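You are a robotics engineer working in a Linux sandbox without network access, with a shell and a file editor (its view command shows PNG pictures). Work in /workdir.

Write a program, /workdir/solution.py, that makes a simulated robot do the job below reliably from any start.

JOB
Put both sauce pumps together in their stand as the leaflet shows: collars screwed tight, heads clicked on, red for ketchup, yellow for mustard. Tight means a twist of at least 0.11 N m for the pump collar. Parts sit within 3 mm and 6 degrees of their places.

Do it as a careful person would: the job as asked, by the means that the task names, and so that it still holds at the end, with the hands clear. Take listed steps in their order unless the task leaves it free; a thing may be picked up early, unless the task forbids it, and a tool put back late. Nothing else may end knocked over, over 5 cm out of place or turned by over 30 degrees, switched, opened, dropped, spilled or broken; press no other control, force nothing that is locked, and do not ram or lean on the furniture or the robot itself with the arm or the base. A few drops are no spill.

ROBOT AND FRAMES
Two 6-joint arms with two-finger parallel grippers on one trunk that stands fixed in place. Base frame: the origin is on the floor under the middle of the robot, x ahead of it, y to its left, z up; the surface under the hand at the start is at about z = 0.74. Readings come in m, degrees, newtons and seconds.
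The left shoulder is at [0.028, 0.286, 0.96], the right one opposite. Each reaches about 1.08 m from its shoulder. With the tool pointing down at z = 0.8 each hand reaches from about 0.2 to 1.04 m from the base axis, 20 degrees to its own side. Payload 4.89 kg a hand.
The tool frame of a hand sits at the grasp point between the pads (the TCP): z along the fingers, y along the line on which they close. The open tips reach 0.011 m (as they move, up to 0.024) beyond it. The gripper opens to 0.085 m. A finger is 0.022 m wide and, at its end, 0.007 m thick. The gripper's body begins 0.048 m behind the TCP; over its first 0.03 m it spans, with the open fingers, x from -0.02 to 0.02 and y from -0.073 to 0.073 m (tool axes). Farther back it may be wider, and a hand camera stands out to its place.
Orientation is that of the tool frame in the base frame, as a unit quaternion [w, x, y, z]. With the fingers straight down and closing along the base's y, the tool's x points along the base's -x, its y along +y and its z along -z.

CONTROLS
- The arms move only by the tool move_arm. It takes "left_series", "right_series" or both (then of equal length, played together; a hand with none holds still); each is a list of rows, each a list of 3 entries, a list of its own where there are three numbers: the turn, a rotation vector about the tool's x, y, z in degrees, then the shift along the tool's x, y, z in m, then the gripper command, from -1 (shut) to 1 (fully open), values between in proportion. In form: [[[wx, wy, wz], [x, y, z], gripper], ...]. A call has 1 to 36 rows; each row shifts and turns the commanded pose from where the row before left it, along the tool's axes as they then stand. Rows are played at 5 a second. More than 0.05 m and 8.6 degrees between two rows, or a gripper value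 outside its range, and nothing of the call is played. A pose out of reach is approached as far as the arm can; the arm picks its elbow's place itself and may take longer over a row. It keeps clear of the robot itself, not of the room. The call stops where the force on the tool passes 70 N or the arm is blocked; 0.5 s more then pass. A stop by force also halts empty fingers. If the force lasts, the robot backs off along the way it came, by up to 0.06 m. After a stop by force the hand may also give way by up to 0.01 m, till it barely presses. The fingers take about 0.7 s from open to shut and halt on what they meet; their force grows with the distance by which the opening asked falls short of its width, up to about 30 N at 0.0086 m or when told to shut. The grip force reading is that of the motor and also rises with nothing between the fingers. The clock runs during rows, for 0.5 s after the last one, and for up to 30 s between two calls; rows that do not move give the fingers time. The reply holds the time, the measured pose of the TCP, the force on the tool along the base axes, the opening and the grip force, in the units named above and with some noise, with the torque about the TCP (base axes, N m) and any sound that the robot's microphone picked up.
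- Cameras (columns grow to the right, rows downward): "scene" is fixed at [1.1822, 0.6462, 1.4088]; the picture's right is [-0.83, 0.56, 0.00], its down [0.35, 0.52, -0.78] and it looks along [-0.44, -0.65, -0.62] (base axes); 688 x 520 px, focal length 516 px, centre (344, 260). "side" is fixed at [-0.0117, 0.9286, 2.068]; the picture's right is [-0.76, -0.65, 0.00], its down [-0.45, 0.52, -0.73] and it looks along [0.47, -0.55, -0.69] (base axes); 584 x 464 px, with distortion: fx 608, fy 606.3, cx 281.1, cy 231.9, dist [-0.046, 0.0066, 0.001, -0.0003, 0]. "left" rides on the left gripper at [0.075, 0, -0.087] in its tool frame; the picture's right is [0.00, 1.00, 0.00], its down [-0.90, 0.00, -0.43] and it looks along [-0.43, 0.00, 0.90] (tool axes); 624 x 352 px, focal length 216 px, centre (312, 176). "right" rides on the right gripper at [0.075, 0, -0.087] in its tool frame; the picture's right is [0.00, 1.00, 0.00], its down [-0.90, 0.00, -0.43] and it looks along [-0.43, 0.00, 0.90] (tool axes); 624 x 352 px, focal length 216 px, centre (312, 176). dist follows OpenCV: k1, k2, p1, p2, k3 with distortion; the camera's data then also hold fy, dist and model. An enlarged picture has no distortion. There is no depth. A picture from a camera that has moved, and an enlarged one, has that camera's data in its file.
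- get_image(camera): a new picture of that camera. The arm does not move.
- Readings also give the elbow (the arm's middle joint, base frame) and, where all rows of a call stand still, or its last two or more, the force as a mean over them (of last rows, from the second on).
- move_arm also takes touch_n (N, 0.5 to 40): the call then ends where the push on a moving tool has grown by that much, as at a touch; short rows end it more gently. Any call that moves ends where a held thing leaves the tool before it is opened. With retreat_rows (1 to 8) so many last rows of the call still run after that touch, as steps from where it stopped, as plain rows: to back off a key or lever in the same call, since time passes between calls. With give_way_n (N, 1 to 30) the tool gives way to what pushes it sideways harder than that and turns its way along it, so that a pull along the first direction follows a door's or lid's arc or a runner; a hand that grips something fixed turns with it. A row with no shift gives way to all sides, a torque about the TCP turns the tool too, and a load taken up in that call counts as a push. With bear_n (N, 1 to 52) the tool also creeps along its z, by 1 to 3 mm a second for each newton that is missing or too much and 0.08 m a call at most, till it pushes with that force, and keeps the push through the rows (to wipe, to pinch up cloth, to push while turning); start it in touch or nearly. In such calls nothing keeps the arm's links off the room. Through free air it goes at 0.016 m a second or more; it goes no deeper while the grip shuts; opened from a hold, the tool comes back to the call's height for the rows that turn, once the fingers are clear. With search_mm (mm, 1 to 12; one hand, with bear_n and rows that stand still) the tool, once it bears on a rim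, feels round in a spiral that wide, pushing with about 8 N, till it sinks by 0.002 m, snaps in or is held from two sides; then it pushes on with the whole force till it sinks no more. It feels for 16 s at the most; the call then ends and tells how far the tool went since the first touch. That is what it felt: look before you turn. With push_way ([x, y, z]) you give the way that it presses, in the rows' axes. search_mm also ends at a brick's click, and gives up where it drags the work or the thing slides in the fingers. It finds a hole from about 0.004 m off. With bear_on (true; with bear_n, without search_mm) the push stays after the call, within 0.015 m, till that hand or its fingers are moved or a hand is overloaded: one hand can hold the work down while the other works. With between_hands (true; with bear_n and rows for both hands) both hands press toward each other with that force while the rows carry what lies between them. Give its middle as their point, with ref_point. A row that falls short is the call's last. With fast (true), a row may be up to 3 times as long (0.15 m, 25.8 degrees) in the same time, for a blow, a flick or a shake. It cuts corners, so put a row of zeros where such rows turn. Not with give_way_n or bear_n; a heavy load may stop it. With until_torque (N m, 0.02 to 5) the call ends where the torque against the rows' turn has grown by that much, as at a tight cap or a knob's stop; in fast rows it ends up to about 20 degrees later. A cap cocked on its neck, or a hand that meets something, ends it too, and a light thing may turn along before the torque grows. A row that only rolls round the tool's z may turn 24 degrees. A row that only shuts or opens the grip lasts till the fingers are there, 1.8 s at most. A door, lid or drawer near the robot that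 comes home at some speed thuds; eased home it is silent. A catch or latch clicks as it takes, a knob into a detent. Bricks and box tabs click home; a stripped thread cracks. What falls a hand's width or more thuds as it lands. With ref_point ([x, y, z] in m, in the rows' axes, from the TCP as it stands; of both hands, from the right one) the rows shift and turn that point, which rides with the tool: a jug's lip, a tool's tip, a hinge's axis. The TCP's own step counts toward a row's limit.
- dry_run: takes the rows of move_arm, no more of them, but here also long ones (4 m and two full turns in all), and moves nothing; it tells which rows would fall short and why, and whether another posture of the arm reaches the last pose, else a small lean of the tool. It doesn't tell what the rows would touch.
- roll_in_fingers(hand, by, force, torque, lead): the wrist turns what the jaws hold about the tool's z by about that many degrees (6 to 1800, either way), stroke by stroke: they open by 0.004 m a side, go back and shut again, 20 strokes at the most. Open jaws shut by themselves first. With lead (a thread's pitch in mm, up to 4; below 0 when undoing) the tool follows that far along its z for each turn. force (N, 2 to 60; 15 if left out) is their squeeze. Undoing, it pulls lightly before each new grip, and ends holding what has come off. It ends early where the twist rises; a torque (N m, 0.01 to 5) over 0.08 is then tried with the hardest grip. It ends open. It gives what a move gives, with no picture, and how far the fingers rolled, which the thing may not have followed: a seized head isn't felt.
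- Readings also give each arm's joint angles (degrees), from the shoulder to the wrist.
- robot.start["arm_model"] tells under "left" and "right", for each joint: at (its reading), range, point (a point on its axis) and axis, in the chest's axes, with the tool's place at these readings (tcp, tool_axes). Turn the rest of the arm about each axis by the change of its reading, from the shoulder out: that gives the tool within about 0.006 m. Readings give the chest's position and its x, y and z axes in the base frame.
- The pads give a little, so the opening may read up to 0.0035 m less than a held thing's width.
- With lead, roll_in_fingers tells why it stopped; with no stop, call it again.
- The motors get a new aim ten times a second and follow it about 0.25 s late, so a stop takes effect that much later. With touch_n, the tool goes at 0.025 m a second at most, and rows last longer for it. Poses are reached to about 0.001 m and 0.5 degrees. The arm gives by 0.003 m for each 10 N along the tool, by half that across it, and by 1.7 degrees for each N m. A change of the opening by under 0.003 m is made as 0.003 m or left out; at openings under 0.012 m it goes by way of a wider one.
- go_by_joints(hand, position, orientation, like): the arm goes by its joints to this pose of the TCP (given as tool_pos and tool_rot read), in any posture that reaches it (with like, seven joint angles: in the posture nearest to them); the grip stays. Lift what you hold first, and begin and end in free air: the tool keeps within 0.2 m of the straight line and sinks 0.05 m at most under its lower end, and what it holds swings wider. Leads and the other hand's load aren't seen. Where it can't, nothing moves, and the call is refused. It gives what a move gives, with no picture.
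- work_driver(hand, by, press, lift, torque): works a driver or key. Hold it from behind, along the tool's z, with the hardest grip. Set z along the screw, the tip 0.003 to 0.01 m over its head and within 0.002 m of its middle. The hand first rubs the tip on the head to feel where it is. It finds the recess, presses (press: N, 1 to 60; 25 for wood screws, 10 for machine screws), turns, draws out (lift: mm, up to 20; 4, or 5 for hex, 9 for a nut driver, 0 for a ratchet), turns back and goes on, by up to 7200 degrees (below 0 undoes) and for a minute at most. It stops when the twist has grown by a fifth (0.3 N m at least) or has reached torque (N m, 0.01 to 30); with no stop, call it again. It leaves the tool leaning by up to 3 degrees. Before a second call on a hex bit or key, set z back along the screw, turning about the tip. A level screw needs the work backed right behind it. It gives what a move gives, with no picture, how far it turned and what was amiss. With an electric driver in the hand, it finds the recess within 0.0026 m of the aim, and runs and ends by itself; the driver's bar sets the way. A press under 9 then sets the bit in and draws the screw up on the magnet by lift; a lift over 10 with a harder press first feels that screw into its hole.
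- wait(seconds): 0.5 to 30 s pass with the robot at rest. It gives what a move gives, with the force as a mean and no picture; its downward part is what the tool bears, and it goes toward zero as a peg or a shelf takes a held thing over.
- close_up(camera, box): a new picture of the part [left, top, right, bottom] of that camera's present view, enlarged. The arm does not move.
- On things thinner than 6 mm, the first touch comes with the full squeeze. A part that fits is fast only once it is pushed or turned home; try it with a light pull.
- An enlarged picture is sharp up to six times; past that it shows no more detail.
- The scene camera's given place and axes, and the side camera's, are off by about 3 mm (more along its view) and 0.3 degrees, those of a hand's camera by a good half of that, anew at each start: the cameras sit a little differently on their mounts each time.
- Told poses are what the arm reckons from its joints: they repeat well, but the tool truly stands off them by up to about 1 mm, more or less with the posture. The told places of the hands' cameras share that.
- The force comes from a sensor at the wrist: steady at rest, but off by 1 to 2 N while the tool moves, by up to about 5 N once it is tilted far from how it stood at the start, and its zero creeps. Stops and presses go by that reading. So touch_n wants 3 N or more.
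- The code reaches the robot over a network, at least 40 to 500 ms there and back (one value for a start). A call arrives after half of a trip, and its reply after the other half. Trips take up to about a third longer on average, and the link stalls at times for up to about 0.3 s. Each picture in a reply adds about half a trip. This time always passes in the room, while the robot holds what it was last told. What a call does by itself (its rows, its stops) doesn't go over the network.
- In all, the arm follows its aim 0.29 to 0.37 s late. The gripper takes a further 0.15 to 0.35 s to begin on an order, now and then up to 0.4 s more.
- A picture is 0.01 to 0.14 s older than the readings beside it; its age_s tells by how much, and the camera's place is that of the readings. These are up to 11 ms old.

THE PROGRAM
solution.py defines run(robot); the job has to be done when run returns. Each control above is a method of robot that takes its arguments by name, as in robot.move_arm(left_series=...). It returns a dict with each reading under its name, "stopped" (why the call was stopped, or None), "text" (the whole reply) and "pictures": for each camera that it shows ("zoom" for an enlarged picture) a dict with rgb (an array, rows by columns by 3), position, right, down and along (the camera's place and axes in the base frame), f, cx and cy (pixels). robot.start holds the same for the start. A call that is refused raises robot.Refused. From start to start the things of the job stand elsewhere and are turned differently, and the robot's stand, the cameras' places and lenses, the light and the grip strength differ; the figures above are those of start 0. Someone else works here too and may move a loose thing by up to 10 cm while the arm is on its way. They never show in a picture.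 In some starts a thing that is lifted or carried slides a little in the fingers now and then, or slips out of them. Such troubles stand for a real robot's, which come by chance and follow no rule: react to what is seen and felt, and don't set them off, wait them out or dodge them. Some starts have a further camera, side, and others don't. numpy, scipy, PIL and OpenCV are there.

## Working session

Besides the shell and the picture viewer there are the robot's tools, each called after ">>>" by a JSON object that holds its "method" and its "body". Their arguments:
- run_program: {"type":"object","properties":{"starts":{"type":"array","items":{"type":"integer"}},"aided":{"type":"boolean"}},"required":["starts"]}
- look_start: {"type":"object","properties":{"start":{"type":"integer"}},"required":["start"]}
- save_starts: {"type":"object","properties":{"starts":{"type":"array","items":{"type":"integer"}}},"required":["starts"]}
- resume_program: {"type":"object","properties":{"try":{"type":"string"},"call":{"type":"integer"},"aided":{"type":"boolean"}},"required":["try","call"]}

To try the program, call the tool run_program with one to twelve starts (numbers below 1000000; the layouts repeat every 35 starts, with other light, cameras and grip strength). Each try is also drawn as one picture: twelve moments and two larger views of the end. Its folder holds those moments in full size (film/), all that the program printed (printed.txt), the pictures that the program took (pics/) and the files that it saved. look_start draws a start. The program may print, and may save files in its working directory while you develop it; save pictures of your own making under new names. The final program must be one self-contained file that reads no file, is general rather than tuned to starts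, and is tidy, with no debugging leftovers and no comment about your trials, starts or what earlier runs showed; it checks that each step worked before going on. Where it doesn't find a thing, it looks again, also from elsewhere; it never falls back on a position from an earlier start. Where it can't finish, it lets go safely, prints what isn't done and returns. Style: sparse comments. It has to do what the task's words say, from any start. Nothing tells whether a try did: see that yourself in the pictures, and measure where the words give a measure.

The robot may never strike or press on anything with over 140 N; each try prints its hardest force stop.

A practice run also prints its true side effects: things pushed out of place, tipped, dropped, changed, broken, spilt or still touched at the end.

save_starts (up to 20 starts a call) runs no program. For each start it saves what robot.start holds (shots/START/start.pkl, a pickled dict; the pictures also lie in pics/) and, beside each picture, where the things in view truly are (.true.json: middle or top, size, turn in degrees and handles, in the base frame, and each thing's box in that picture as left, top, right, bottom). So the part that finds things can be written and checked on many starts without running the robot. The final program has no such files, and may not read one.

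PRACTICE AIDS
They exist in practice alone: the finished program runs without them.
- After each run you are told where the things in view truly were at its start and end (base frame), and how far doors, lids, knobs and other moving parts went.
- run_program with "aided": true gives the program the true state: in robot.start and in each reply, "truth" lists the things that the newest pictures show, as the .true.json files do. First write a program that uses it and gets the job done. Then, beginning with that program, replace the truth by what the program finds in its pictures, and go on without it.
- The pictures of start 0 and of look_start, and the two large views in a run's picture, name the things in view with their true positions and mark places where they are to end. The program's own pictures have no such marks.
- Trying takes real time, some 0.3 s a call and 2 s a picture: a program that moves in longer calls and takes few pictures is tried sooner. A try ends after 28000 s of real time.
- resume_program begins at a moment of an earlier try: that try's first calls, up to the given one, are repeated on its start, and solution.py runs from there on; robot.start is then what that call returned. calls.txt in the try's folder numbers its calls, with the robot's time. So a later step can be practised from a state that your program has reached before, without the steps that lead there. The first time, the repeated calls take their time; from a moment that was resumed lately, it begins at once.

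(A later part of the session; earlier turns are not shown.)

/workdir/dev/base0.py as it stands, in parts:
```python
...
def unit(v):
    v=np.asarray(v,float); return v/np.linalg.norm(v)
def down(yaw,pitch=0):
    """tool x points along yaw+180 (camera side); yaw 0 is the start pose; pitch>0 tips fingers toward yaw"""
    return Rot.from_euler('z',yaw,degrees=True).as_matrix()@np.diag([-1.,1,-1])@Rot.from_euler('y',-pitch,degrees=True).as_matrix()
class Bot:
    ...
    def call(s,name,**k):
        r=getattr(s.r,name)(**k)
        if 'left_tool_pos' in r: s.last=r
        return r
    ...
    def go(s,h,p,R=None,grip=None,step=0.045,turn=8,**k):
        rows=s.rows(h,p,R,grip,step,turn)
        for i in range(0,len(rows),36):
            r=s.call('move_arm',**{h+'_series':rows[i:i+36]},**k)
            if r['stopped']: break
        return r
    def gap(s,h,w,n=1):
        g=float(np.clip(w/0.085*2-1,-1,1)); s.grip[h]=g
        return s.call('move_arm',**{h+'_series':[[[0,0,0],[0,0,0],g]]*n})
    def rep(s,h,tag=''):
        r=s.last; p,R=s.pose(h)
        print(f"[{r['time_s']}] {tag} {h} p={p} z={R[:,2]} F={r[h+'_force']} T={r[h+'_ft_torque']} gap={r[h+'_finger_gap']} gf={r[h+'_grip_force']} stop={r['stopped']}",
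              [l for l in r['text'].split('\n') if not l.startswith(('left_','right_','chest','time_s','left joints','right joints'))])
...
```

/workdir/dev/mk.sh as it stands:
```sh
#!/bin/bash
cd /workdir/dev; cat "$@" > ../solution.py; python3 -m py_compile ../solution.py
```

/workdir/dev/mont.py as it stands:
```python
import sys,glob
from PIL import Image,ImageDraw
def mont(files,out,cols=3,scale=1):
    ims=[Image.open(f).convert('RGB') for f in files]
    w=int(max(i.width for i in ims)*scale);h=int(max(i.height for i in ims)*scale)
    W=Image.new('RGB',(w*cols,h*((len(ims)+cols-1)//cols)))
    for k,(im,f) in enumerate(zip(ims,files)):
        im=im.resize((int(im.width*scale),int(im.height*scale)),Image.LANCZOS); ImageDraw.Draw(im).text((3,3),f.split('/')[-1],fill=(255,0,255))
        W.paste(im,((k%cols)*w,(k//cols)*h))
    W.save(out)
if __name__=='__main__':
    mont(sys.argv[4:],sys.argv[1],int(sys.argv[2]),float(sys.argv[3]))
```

View /tmp/a.png

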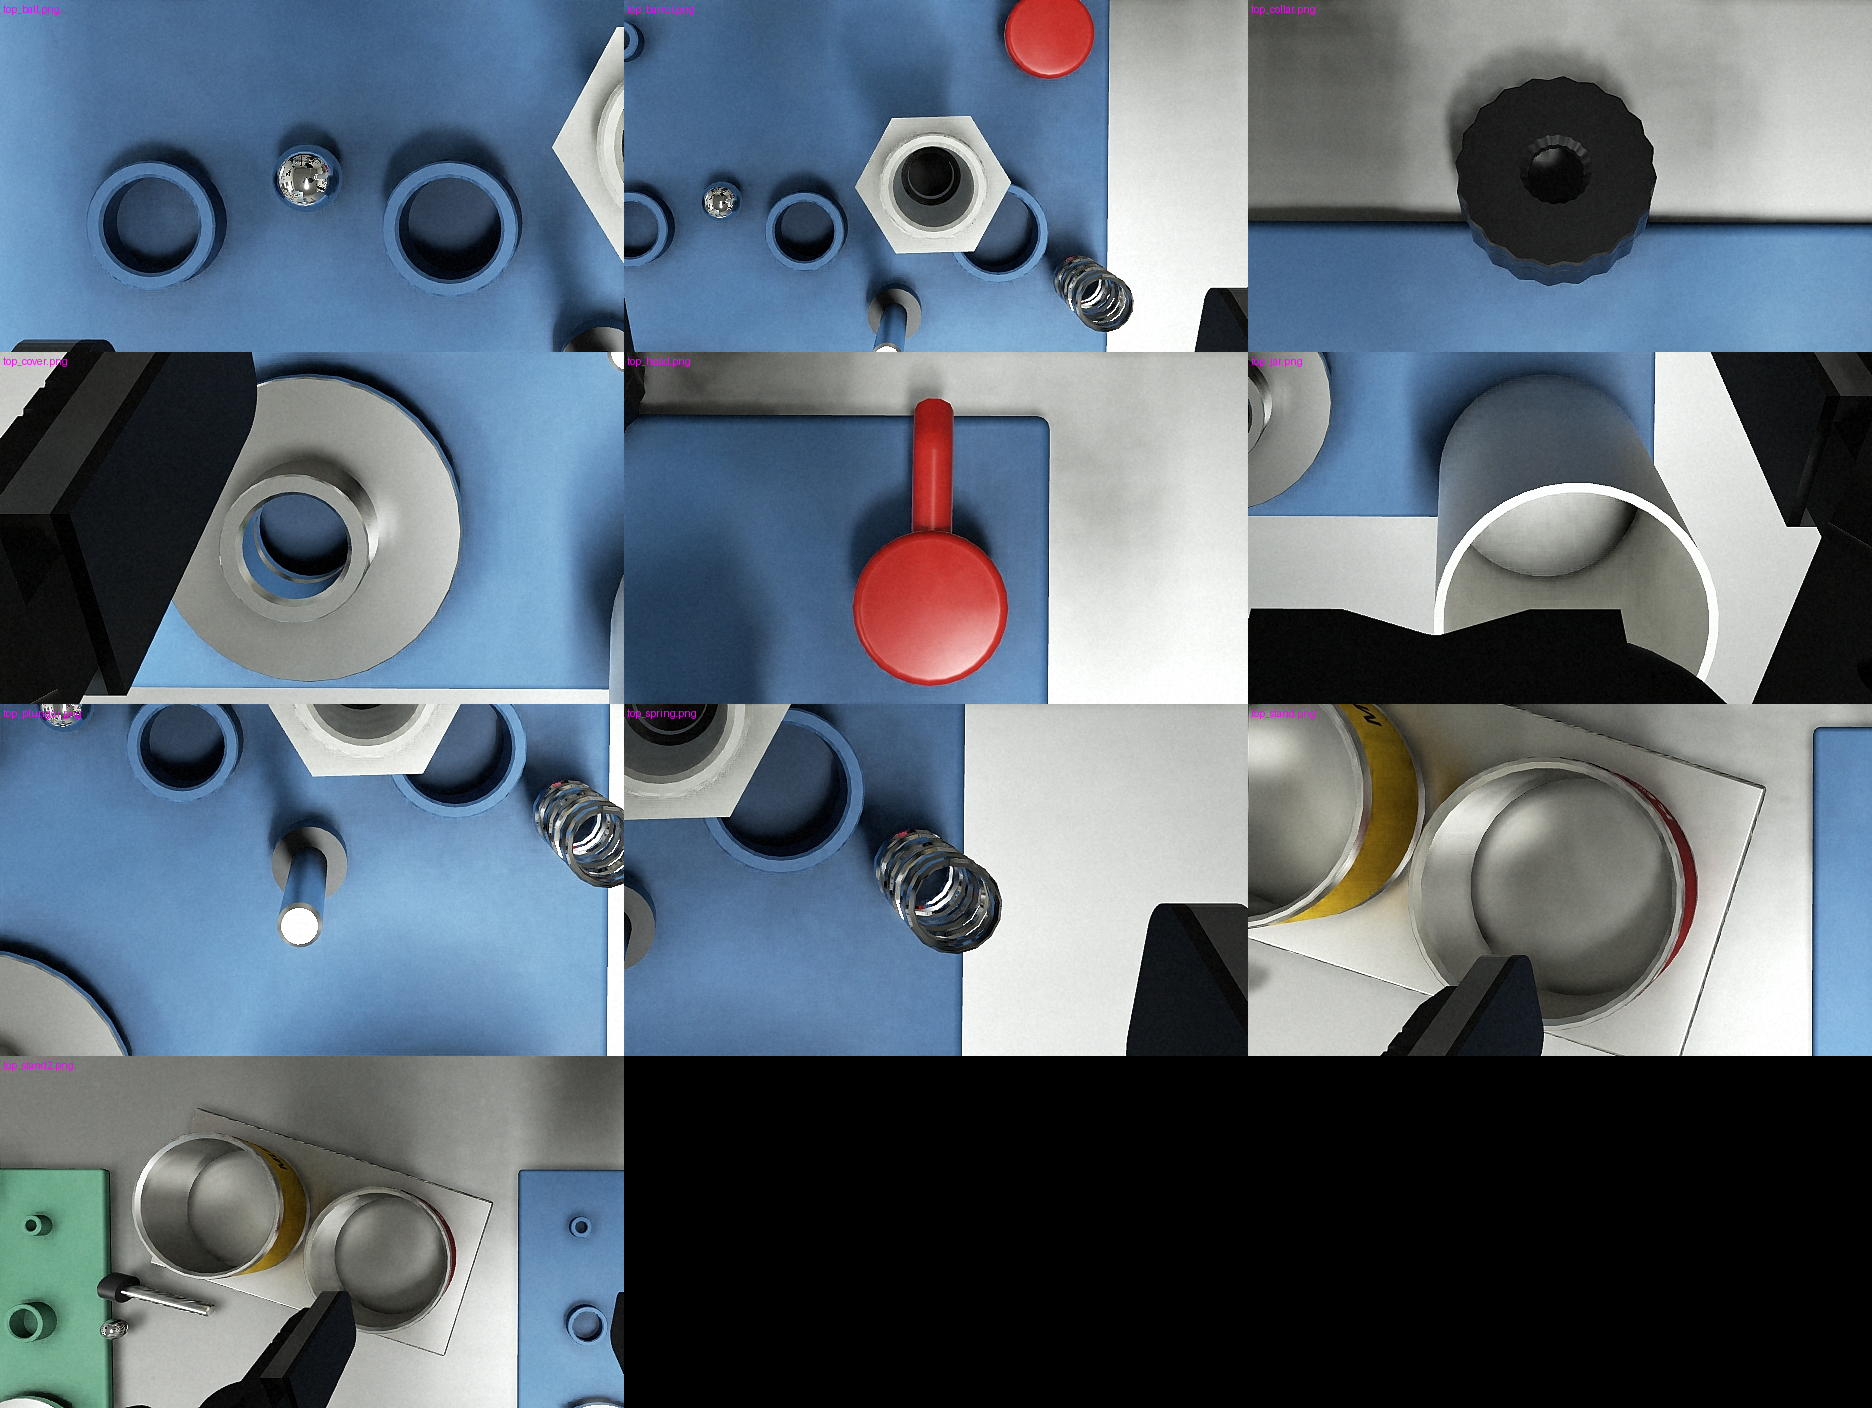

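View /tmp/b.png

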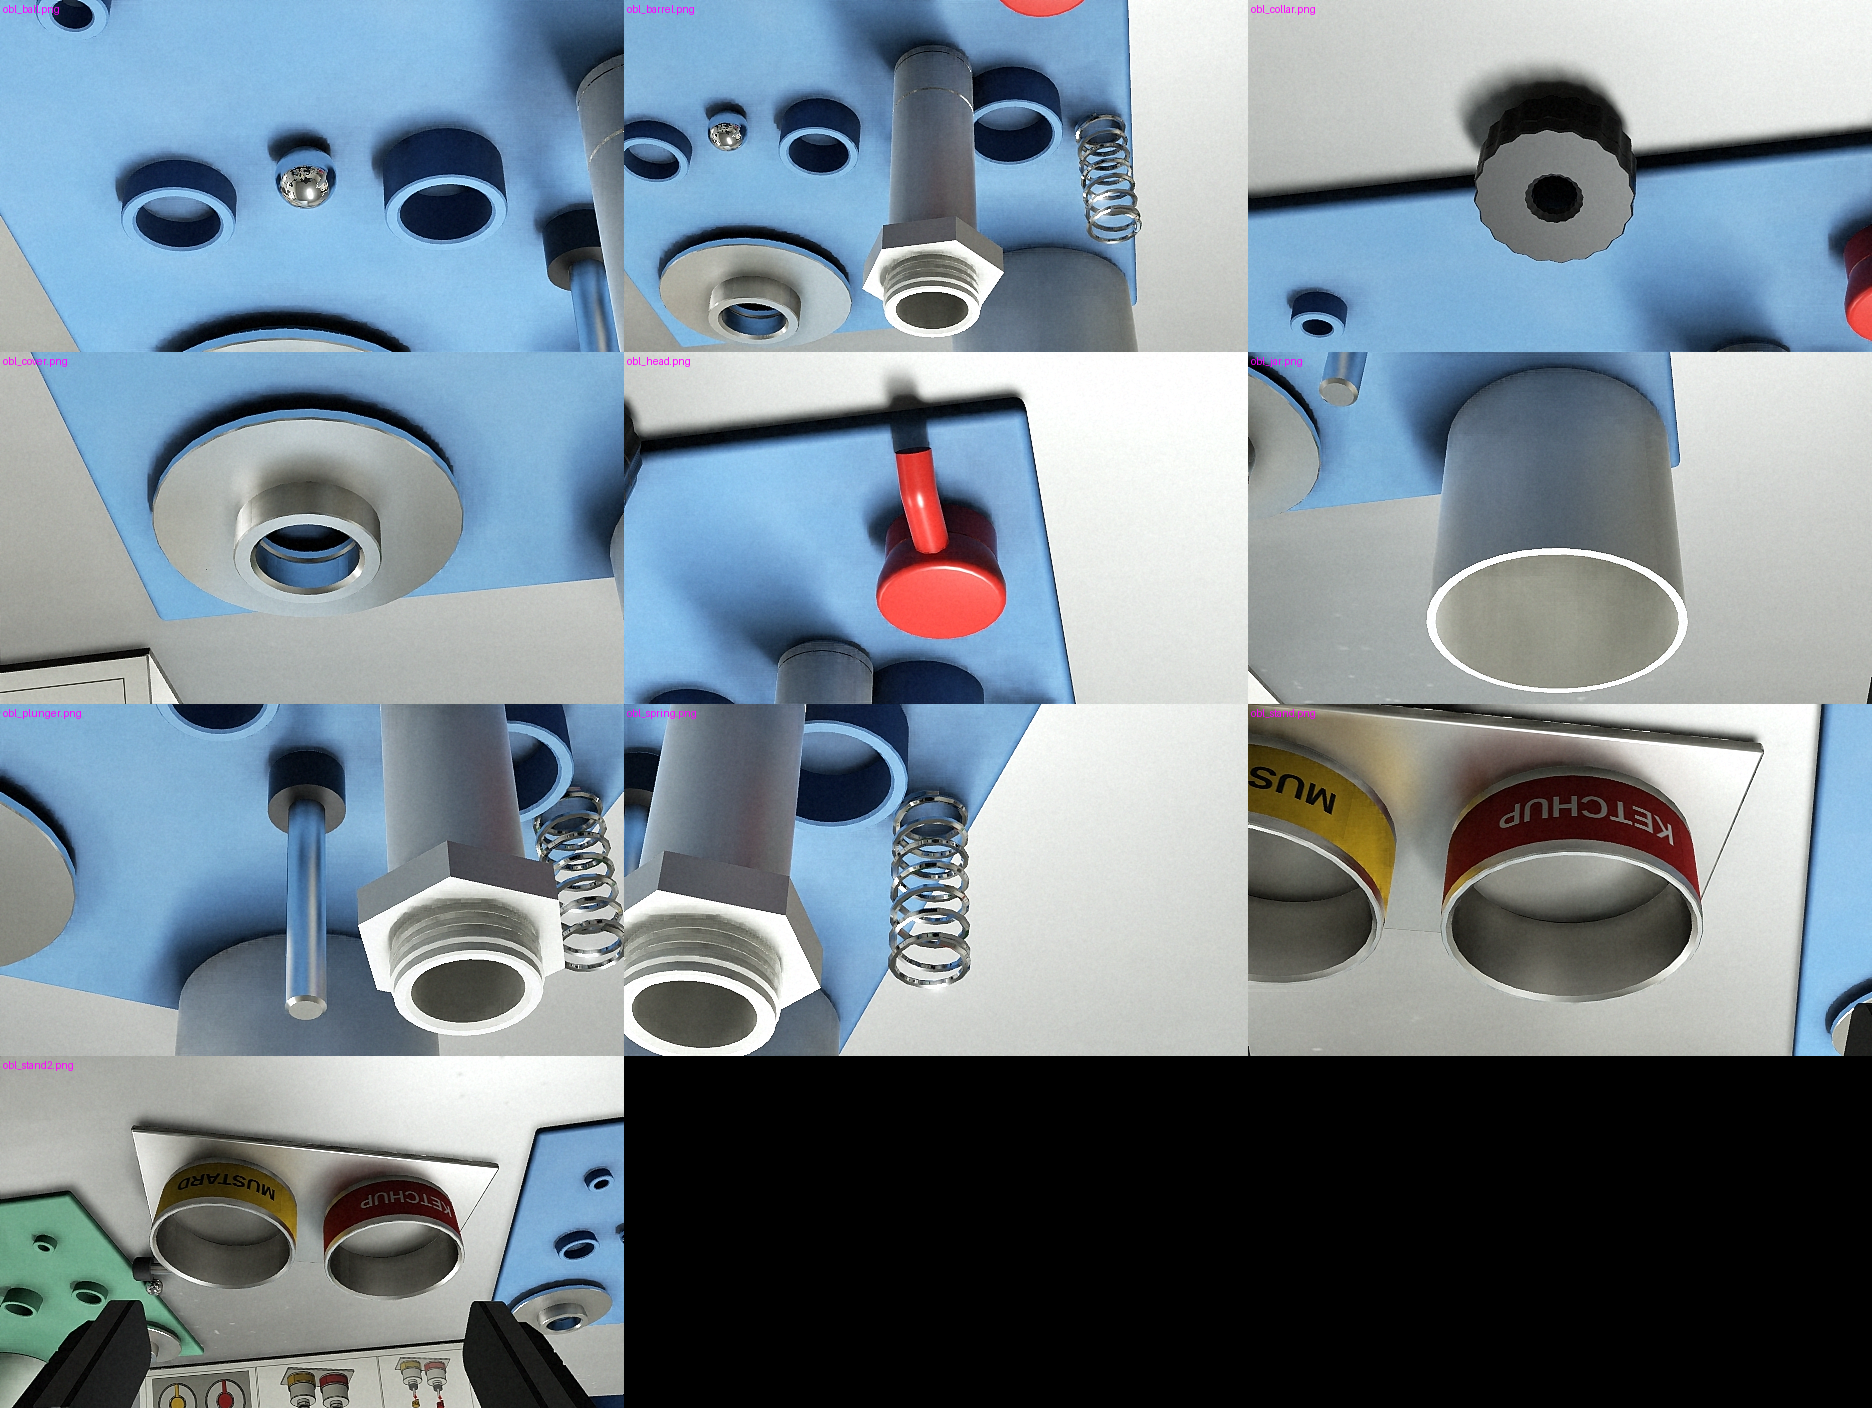

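View /tmp/c.png

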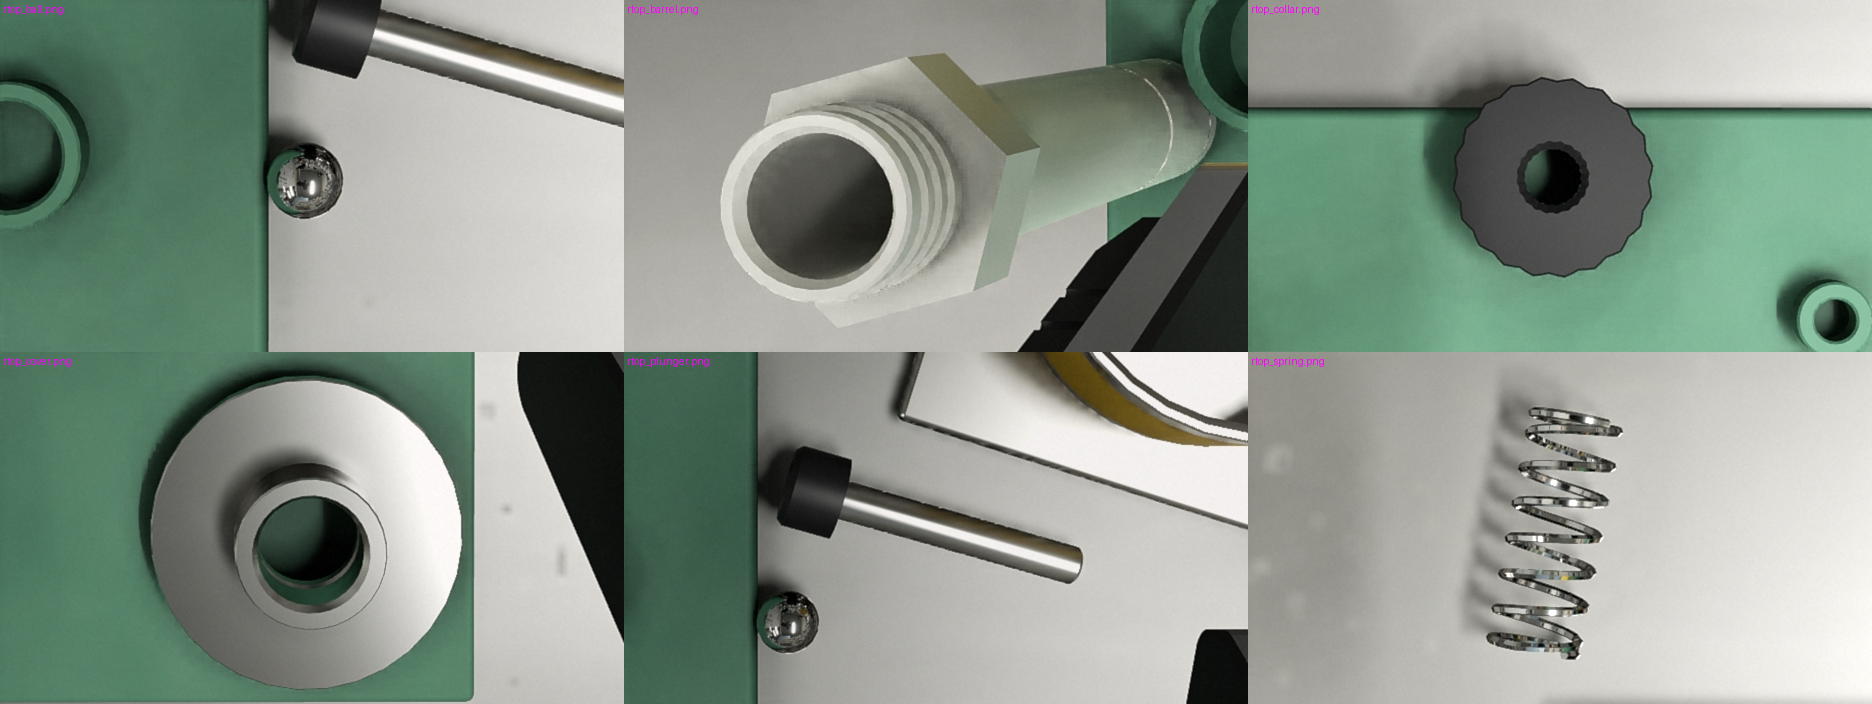

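```bash
cd /workdir/dev && cat > rect.py <<'EOF'
import numpy as np,cv2,pickle
def proj(p,X):
    d=X-p['position']; z=d@p['along']
    return np.stack([p['cx']+p['f']*(d@p['right'])/z-0.5,p['cy']+p['f']*(d@p['down'])/z-0.5],-1)
def plane(p,o,ex,ey,w,h,res,grid=0.005):
    xs=np.arange(-w,w,res); ys=np.arange(h,-h,-res)
    X=np.asarray(o)+xs[None,:,None]*np.asarray(ex)+ys[:,None,None]*np.asarray(ey)
    uv=proj(p,X).astype(np.float32)
    im=cv2.remap(p['rgb'],uv[...,0],uv[...,1],cv2.INTER_CUBIC)
    for g in np.arange(-20,21)*grid:
        i=int(round((g+w)/res)); j=int(round((h-g)/res))
        if 0<=i<im.shape[1]: im[:8,i]=(255,0,255); cv2.putText(im,str(int(round(g*1000))),(i-8,20),0,0.35,(255,0,255))
        if 0<=j<im.shape[0]: im[j,:8]=(255,0,255); cv2.putText(im,str(int(round(g*1000))),(10,j+4),0,0.35,(255,0,255))
    return im
EOF
python3 - <<'EOF'
import sys; sys.path.insert(0,'/workdir/dev')
from rect import *
from PIL import Image
D='/workdir/runs/005_start0/'
L=lambda n: pickle.load(open(D+n+'.pkl','rb'))
ims=[plane(L('top_cover'),[0.93,0.175,0.757],[0,1,0],[-1,0,0],0.05,0.05,0.000166),
plane(L('rtop_cover'),[0.928,-0.266,0.757],[0,1,0],[-1,0,0],0.05,0.05,0.000166),
plane(L('rtop_plunger'),[0.807,-0.168,0.748],[0,1,0],[-1,0,0],0.05,0.05,0.000166),
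plane(L('top_barrel'),[0.803,0.284,0.854],[0,1,0],[-1,0,0],0.025,0.025,0.000083),
plane(L('rtop_collar'),[0.72,-0.319,0.765],[0,1,0],[-1,0,0],0.025,0.025,0.000083),
plane(L('top_stand'),[0.772,0.0135,0.79],[0,1,0],[-1,0,0],0.06,0.06,0.0002)]
ims=[cv2.resize(i,(600,600)) for i in ims]
Image.fromarray(np.vstack([np.hstack(ims[:3]),np.hstack(ims[3:])])).save('/tmp/a.png')
EOF
```

```text
(no output)
```

View /tmp/a.png

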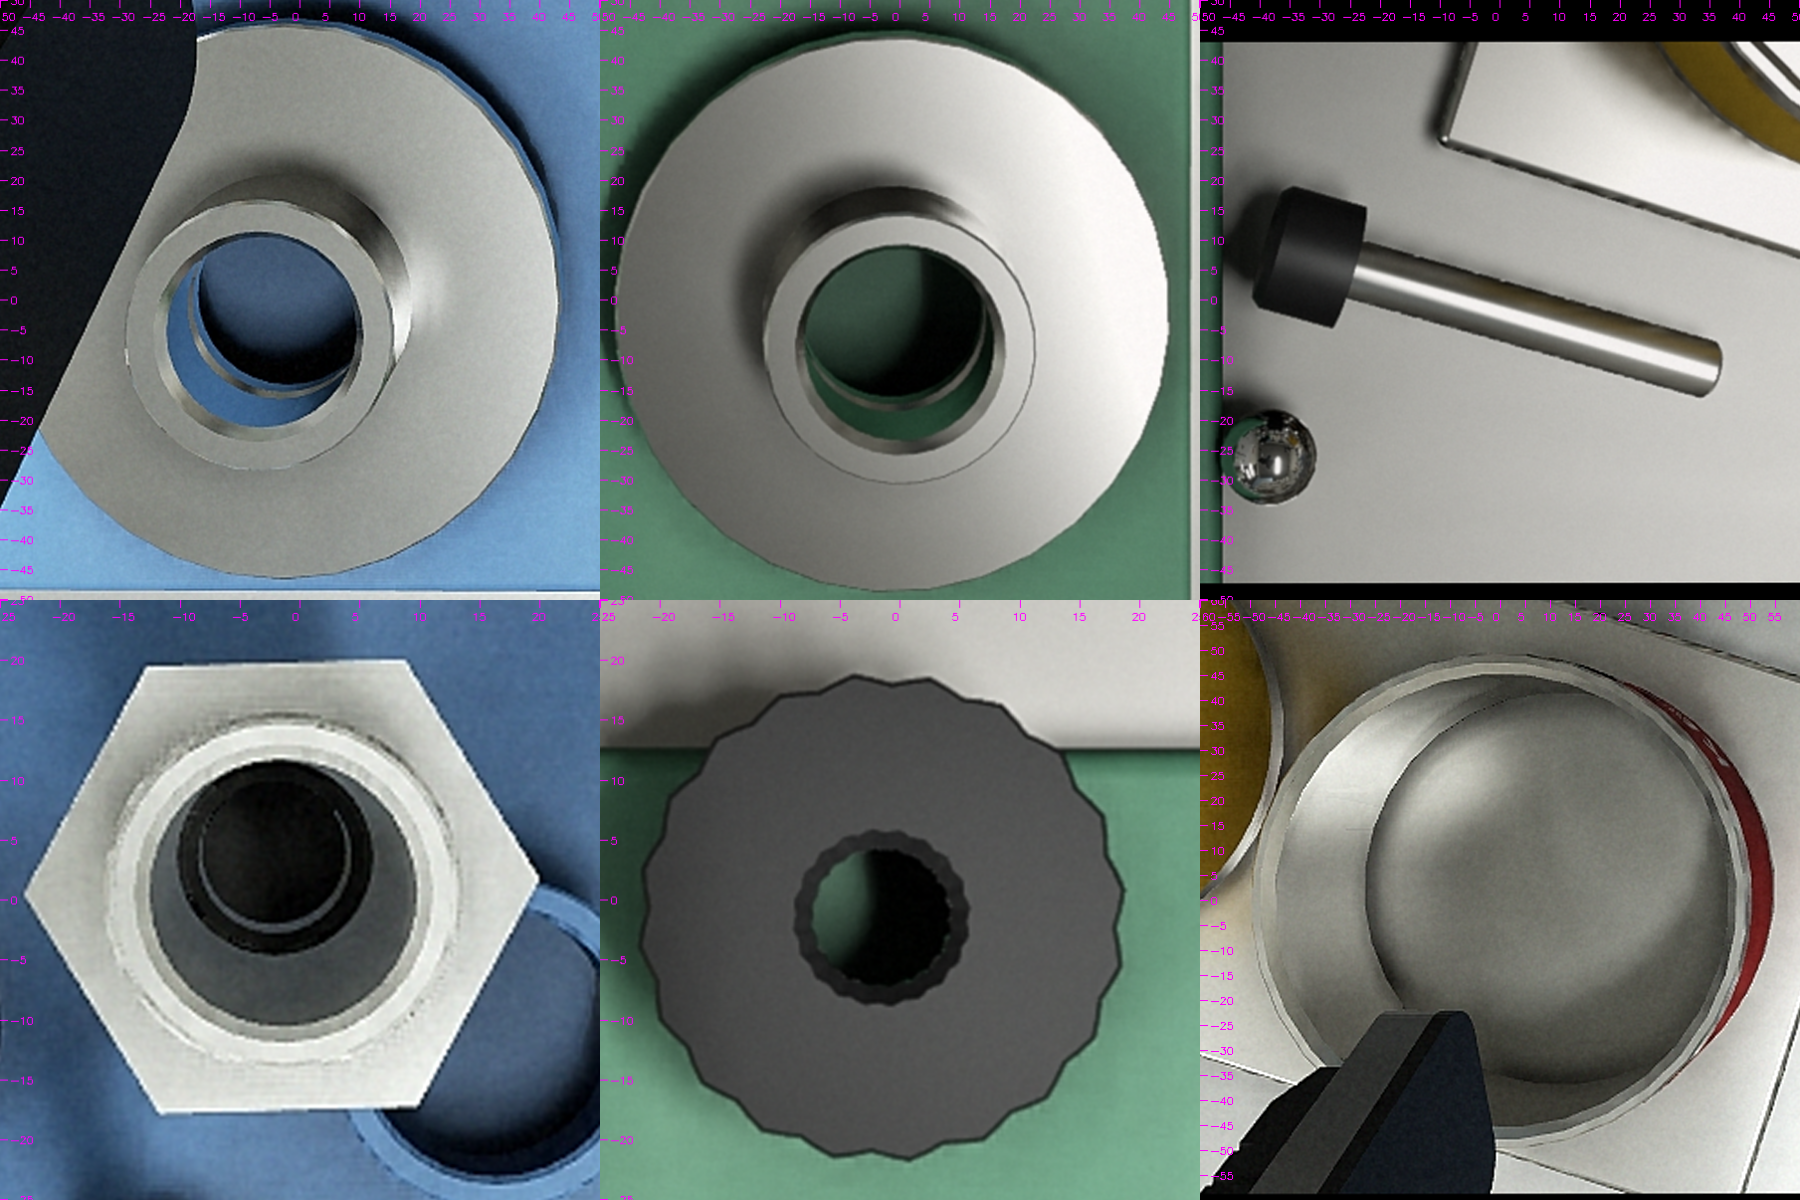

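```bash
cd /workdir/dev && cat >> base0.py <<'EOF'
def szoom(b,pic,cam,target,rad,name=None):
    d=np.asarray(target)-pic['position']; z=d@pic['along']; H,W=pic['rgb'].shape[:2]
    u=pic['cx']+pic['f']*(d@pic['right'])/z; v=pic['cy']+pic['f']*(d@pic['down'])/z
    hh=max(pic['f']*rad/z,H/12); w=hh*W/H
    u=np.clip(u,w,W-w); v=np.clip(v,hh,H-hh)
    r=b.call('close_up',camera=cam,box=[int(round(u-w)),int(round(v-hh)),int(round(u+w)),int(round(v+hh))])
    p=r['pictures']['zoom']; p['state']={k:v for k,v in b.last.items() if k not in('pictures','text')}
    if name:
        Image.fromarray(p['rgb']).save(name+'.png'); pickle.dump(p,open(name+'.pkl','wb'))
    return p
def frame(z,x):
    z=unit(z); x=unit(x-z*(z@x)); return np.stack([x,np.cross(z,x),z],1)
EOF
cat > e2.py <<'EOF'
def run(robot):
    b=Bot(robot)
    sc=robot.start['pictures']['scene']
    P=np.array([0.75,0.2,1.0])
    d=unit(P-sc['position'])
    z=unit(np.array([0,0,-1.])+d*d[2])
    R=frame(z,d)
    b.go('left',P,R); b.rep('left'); b.go('left',P,R); b.rep('left')
    for w in (0.085,0.06,0.04,0.02,0.0):
        b.gap('left',w); b.rep('left',w)
        szoom(b,sc,'scene',P-z*0.03,0.09,f'front_{int(w*1000):02d}')
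        r=b.call('get_image',camera='left'); p=r['pictures']['left']; p['state']={k:v for k,v in b.last.items() if k not in('pictures','text')}
        Image.fromarray(p['rgb']).save(f'own_{int(w*1000):02d}.png'); pickle.dump(p,open(f'own_{int(w*1000):02d}.pkl','wb'))
    szoom(b,sc,'scene',P-z*0.1,0.18,f'frontall')
    b.gap('left',0.04)
    R=frame(z,np.cross(d,z))
    if R[0,0]>0: R=frame(z,-np.cross(d,z))
    b.go('left',P,R); b.rep('left'); b.go('left',P,R); b.rep('left')
    szoom(b,sc,'scene',P-z*0.05,0.09,f'side')
    szoom(b,sc,'scene',P-z*0.1,0.18,f'sideall')
    # row semantics
    b.go('left',P,down(0)); b.rep('left')
    b.call('move_arm',left_series=[[[0,8,0],[0,0,0.05],0]]); b.rep('left','turn+shift')
    b.call('move_arm',left_series=[[[0,0,0],[0,0,0],0]]*3); b.rep('left','still')
    for i in range(3):
        b.call('move_arm',left_series=[[[0,0,0],[0.0003,0,0],0]]); b.rep('left','small')
    print(b.call('dry_run',left_series=[[[0,0,0],[-0.5,0,0],0]])['text'])
    print(b.call('wait',seconds=0.5).keys())
EOF
./mk.sh base0.py e2.py
```

```text
(no output)
```

>>> {"method": "run_program", "body": {"starts": [0]}}

```text
start 0: the program ran to its end; ended at 31 s after 31 calls; force stops 0; side effects: none; picture: runs/006_start0/film.png
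truly, at the start (base frame, m): sauce pump stand middle [0.755, -0.042, 0.765], turned -107.0 degrees; sauce jar middle [0.965, 0.309, 0.79], turned 76.0 degrees; steel jar cover middle [0.93, 0.175, 0.759], turned -90.0 degrees; pump barrel middle [0.803, 0.284, 0.801], turned 2.0 degrees; valve ball middle [0.814, 0.201, 0.756], turned -21.0 degrees; pump spring middle [0.846, 0.344, 0.773], turned -174.0 degrees; pump plunger middle [0.858, 0.27, 0.787], turned -95.0 degrees; sauce jar middle [0.977, -0.455, 0.79], turned -55.0 degrees; steel jar cover middle [0.928, -0.266, 0.759], turned -15.0 degrees; pump barrel middle [0.843, -0.443, 0.801], turned 75.0 degrees; valve ball middle [0.831, -0.205, 0.748], turned -21.0 degrees; pump spring middle [0.666, -0.456, 0.75], turned 79.0 degrees; pump plunger middle [0.807, -0.168, 0.748], turned 1.0 degrees; pump collar middle [0.696, 0.241, 0.754], turned 86.0 degrees; red pump head middle [0.732, 0.329, 0.759], turned -91.0 degrees; pump collar middle [0.72, -0.319, 0.756], turned 151.0 degrees
truly, at the end (base frame, m): sauce pump stand middle [0.755, -0.042, 0.765], turned -107.0 degrees; sauce jar middle [0.965, 0.309, 0.79], turned 76.0 degrees; steel jar cover middle [0.93, 0.175, 0.759], turned -90.0 degrees; pump barrel middle [0.803, 0.284, 0.801], turned 2.0 degrees; valve ball middle [0.814, 0.201, 0.756], turned -21.0 degrees; pump spring middle [0.846, 0.344, 0.773], turned -174.0 degrees; pump plunger middle [0.858, 0.27, 0.787], turned -95.0 degrees; sauce jar middle [0.977, -0.455, 0.79], turned -55.0 degrees; steel jar cover middle [0.928, -0.266, 0.759], turned -15.0 degrees; pump barrel middle [0.843, -0.443, 0.801], turned 75.0 degrees; valve ball middle [0.831, -0.205, 0.748], turned -21.0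 degrees; pump spring middle [0.666, -0.456, 0.75], turned 79.0 degrees; pump plunger middle [0.807, -0.168, 0.748], turned 1.0 degrees; pump collar middle [0.696, 0.241, 0.754], turned 86.0 degrees; red pump head middle [0.732, 0.329, 0.759], turned -91.0 degrees; pump collar middle [0.72, -0.319, 0.756], turned 151.0 degrees
71] F=[-1.8, -2.1, -0.8] T=[0.3, -0.26, 0.0] gap=0.0853 gf=0.1 stop=None []
[4.3] 0.085 left p=[0.7495 0.2008 0.9998] z=[ 0.3788  0.3947 -0.8371] F=[-1.8, -2.2, -0.9] T=[0.31, -0.25, 0.0] gap=0.0853 gf=0.0 stop=None []
[6.5] 0.06 left p=[0.7494 0.2007 0.9998] z=[ 0.3836  0.4006 -0.8321] F=[-1.5, -2.8, -0.8] T=[0.37, -0.22, 0.05] gap=0.0605 gf=0.0 stop=None []
[8.8] 0.04 left p=[0.7494 0.2007 0.9998] z=[ 0.3836  0.4006 -0.8321] F=[-1.4, -2.6, -0.6] T=[0.34, -0.2, 0.04] gap=0.0403 gf=0.1 stop=None []
[10.9] 0.02 left p=[0.7494 0.2008 0.9998] z=[ 0.3836  0.4006 -0.8321] F=[-1.6, -2.6, -0.6] T=[0.34, -0.22, 0.04] gap=0.0204 gf=0.0 stop=None []
[13.4] 0.0 left p=[0.7494 0.2007 0.9998] z=[ 0.3836  0.4006 -0.8321] F=[-1.6, -2.8, -0.8] T=[0.38, -0.23, 0.05] gap=0.0 gf=21.6 stop=None []
[19.5]  left p=[0.7506 0.2001 0.9994] z=[ 0.3791  0.3909 -0.8387] F=[-1.0, -2.4, -0.7] T=[0.33, -0.15, 0.06] gap=0.0399 gf=0.0 stop=None []
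[20.5]  left p=[0.7505 0.1998 1.0004] z=[ 0.3831  0.397  -0.834 ] F=[-1.4, -1.9, -0.3] T=[0.24, -0.17, 0.01] gap=0.0399 gf=0.1 stop=None []
[23.6]  left p=[0.7496 0.1998 1.0005] z=[ 0.002  0.004 -1.   ] F=[-0.3, -0.7, 0.1] T=[0.1, -0.04, 0.0] gap=0.0399 gf=0.1 stop=None []
[25.1] turn+shift left p=[0.7498 0.2004 0.9501] z=[-0.1417  0.0063 -0.9899] F=[0.3, 0.7, 0.9] T=[-0.1, 0.02, 0.01] gap=0.0428 gf=0.1 stop=None []
[26.5] still left p=[0.7499 0.2004 0.9501] z=[-0.1417  0.0063 -0.9899] F=[-0.2, 0.8, 0.7] T=[-0.11, -0.04, 0.02] gap=0.0428 gf=0.1 stop=None []
[27.5] small left p=[0.7499 0.2004 0.95  ] z=[-0.1417  0.0063 -0.9899] F=[0.0, 0.8, 0.9] T=[-0.11, -0.03, 0.01] gap=0.0428 gf=0.1 stop=None []
[28.5] small left p=[0.7486 0.2    0.9501] z=[-0.1417  0.0063 -0.9899] F=[-0.2, 0.3, 1.0] T=[-0.04, -0.04, 0.0] gap=0.0428 gf=0.0 stop=None []
[29.4] small left p=[0.7486 0.2    0.9502] z=[-0.1417  0.0063 -0.9899] F=[0.0, 0.2, 1.0] T=[-0.04, -0.02, 0.0] gap=0.0428 gf=0.0 stop=None []
left hand would fall short: row 1 (row 1: joint 3 at its end (1 is at the shoulder); short by 0.352 m and 0.0 degrees; no clear posture reaches the last pose from here)
dict_keys(['stopped', 'text', 'time_s', 'left_tool_pos', 'left_tool_rot', 'left_force', 'left_mean force', 'left_ft_torque', 'left_finger_gap', 'left_grip_force', 'left_joint angles', 'left_elbow', 'right_tool_pos', 'right_tool_rot', 'right_force', 'right_mean force', 'right_ft_torque', 'right_finger_gap', 'right_grip_force', 'right_joint angles', 'right_elbow', 'chest position', 'chest axes', 'pictures'])
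```

```bash
cd /workdir/runs/006_start0; python3 - <<'EOF'
import sys; sys.path.insert(0,'/workdir/dev')
from rect import *
from PIL import Image
from scipy.spatial.transform import Rotation as Rot
L=lambda n: pickle.load(open(n+'.pkl','rb'))
def pose(s):
    q=s['left_tool_rot']; return np.array(s['left_tool_pos']),Rot.from_quat([q[1],q[2],q[3],q[0]]).as_matrix()
ims=[]
for n in ['front_85','front_40','front_00','side','frontall','sideall']:
    p=L(n); P,R=pose(p['state'])
    ex=R[:,1] if 'front' in n else R[:,0]
    if 'all' in n: im=plane(p,P-R[:,2]*0.12,ex,-R[:,2],0.16,0.16,0.32/620,0.02)
    else: im=plane(p,P-R[:,2]*0.05,ex,-R[:,2],0.09,0.09,0.18/620,0.01)
    im=(255*(im/255.)**0.6).astype(np.uint8)
    ims.append(cv2.resize(im,(620,620)))
Image.fromarray(np.vstack([np.hstack(ims[:3]),np.hstack(ims[3:])])).save('/tmp/a.png')
EOF
python3 ../../dev/mont.py /tmp/b.png 3 1 own_*.png
```

```text
(no output)
```

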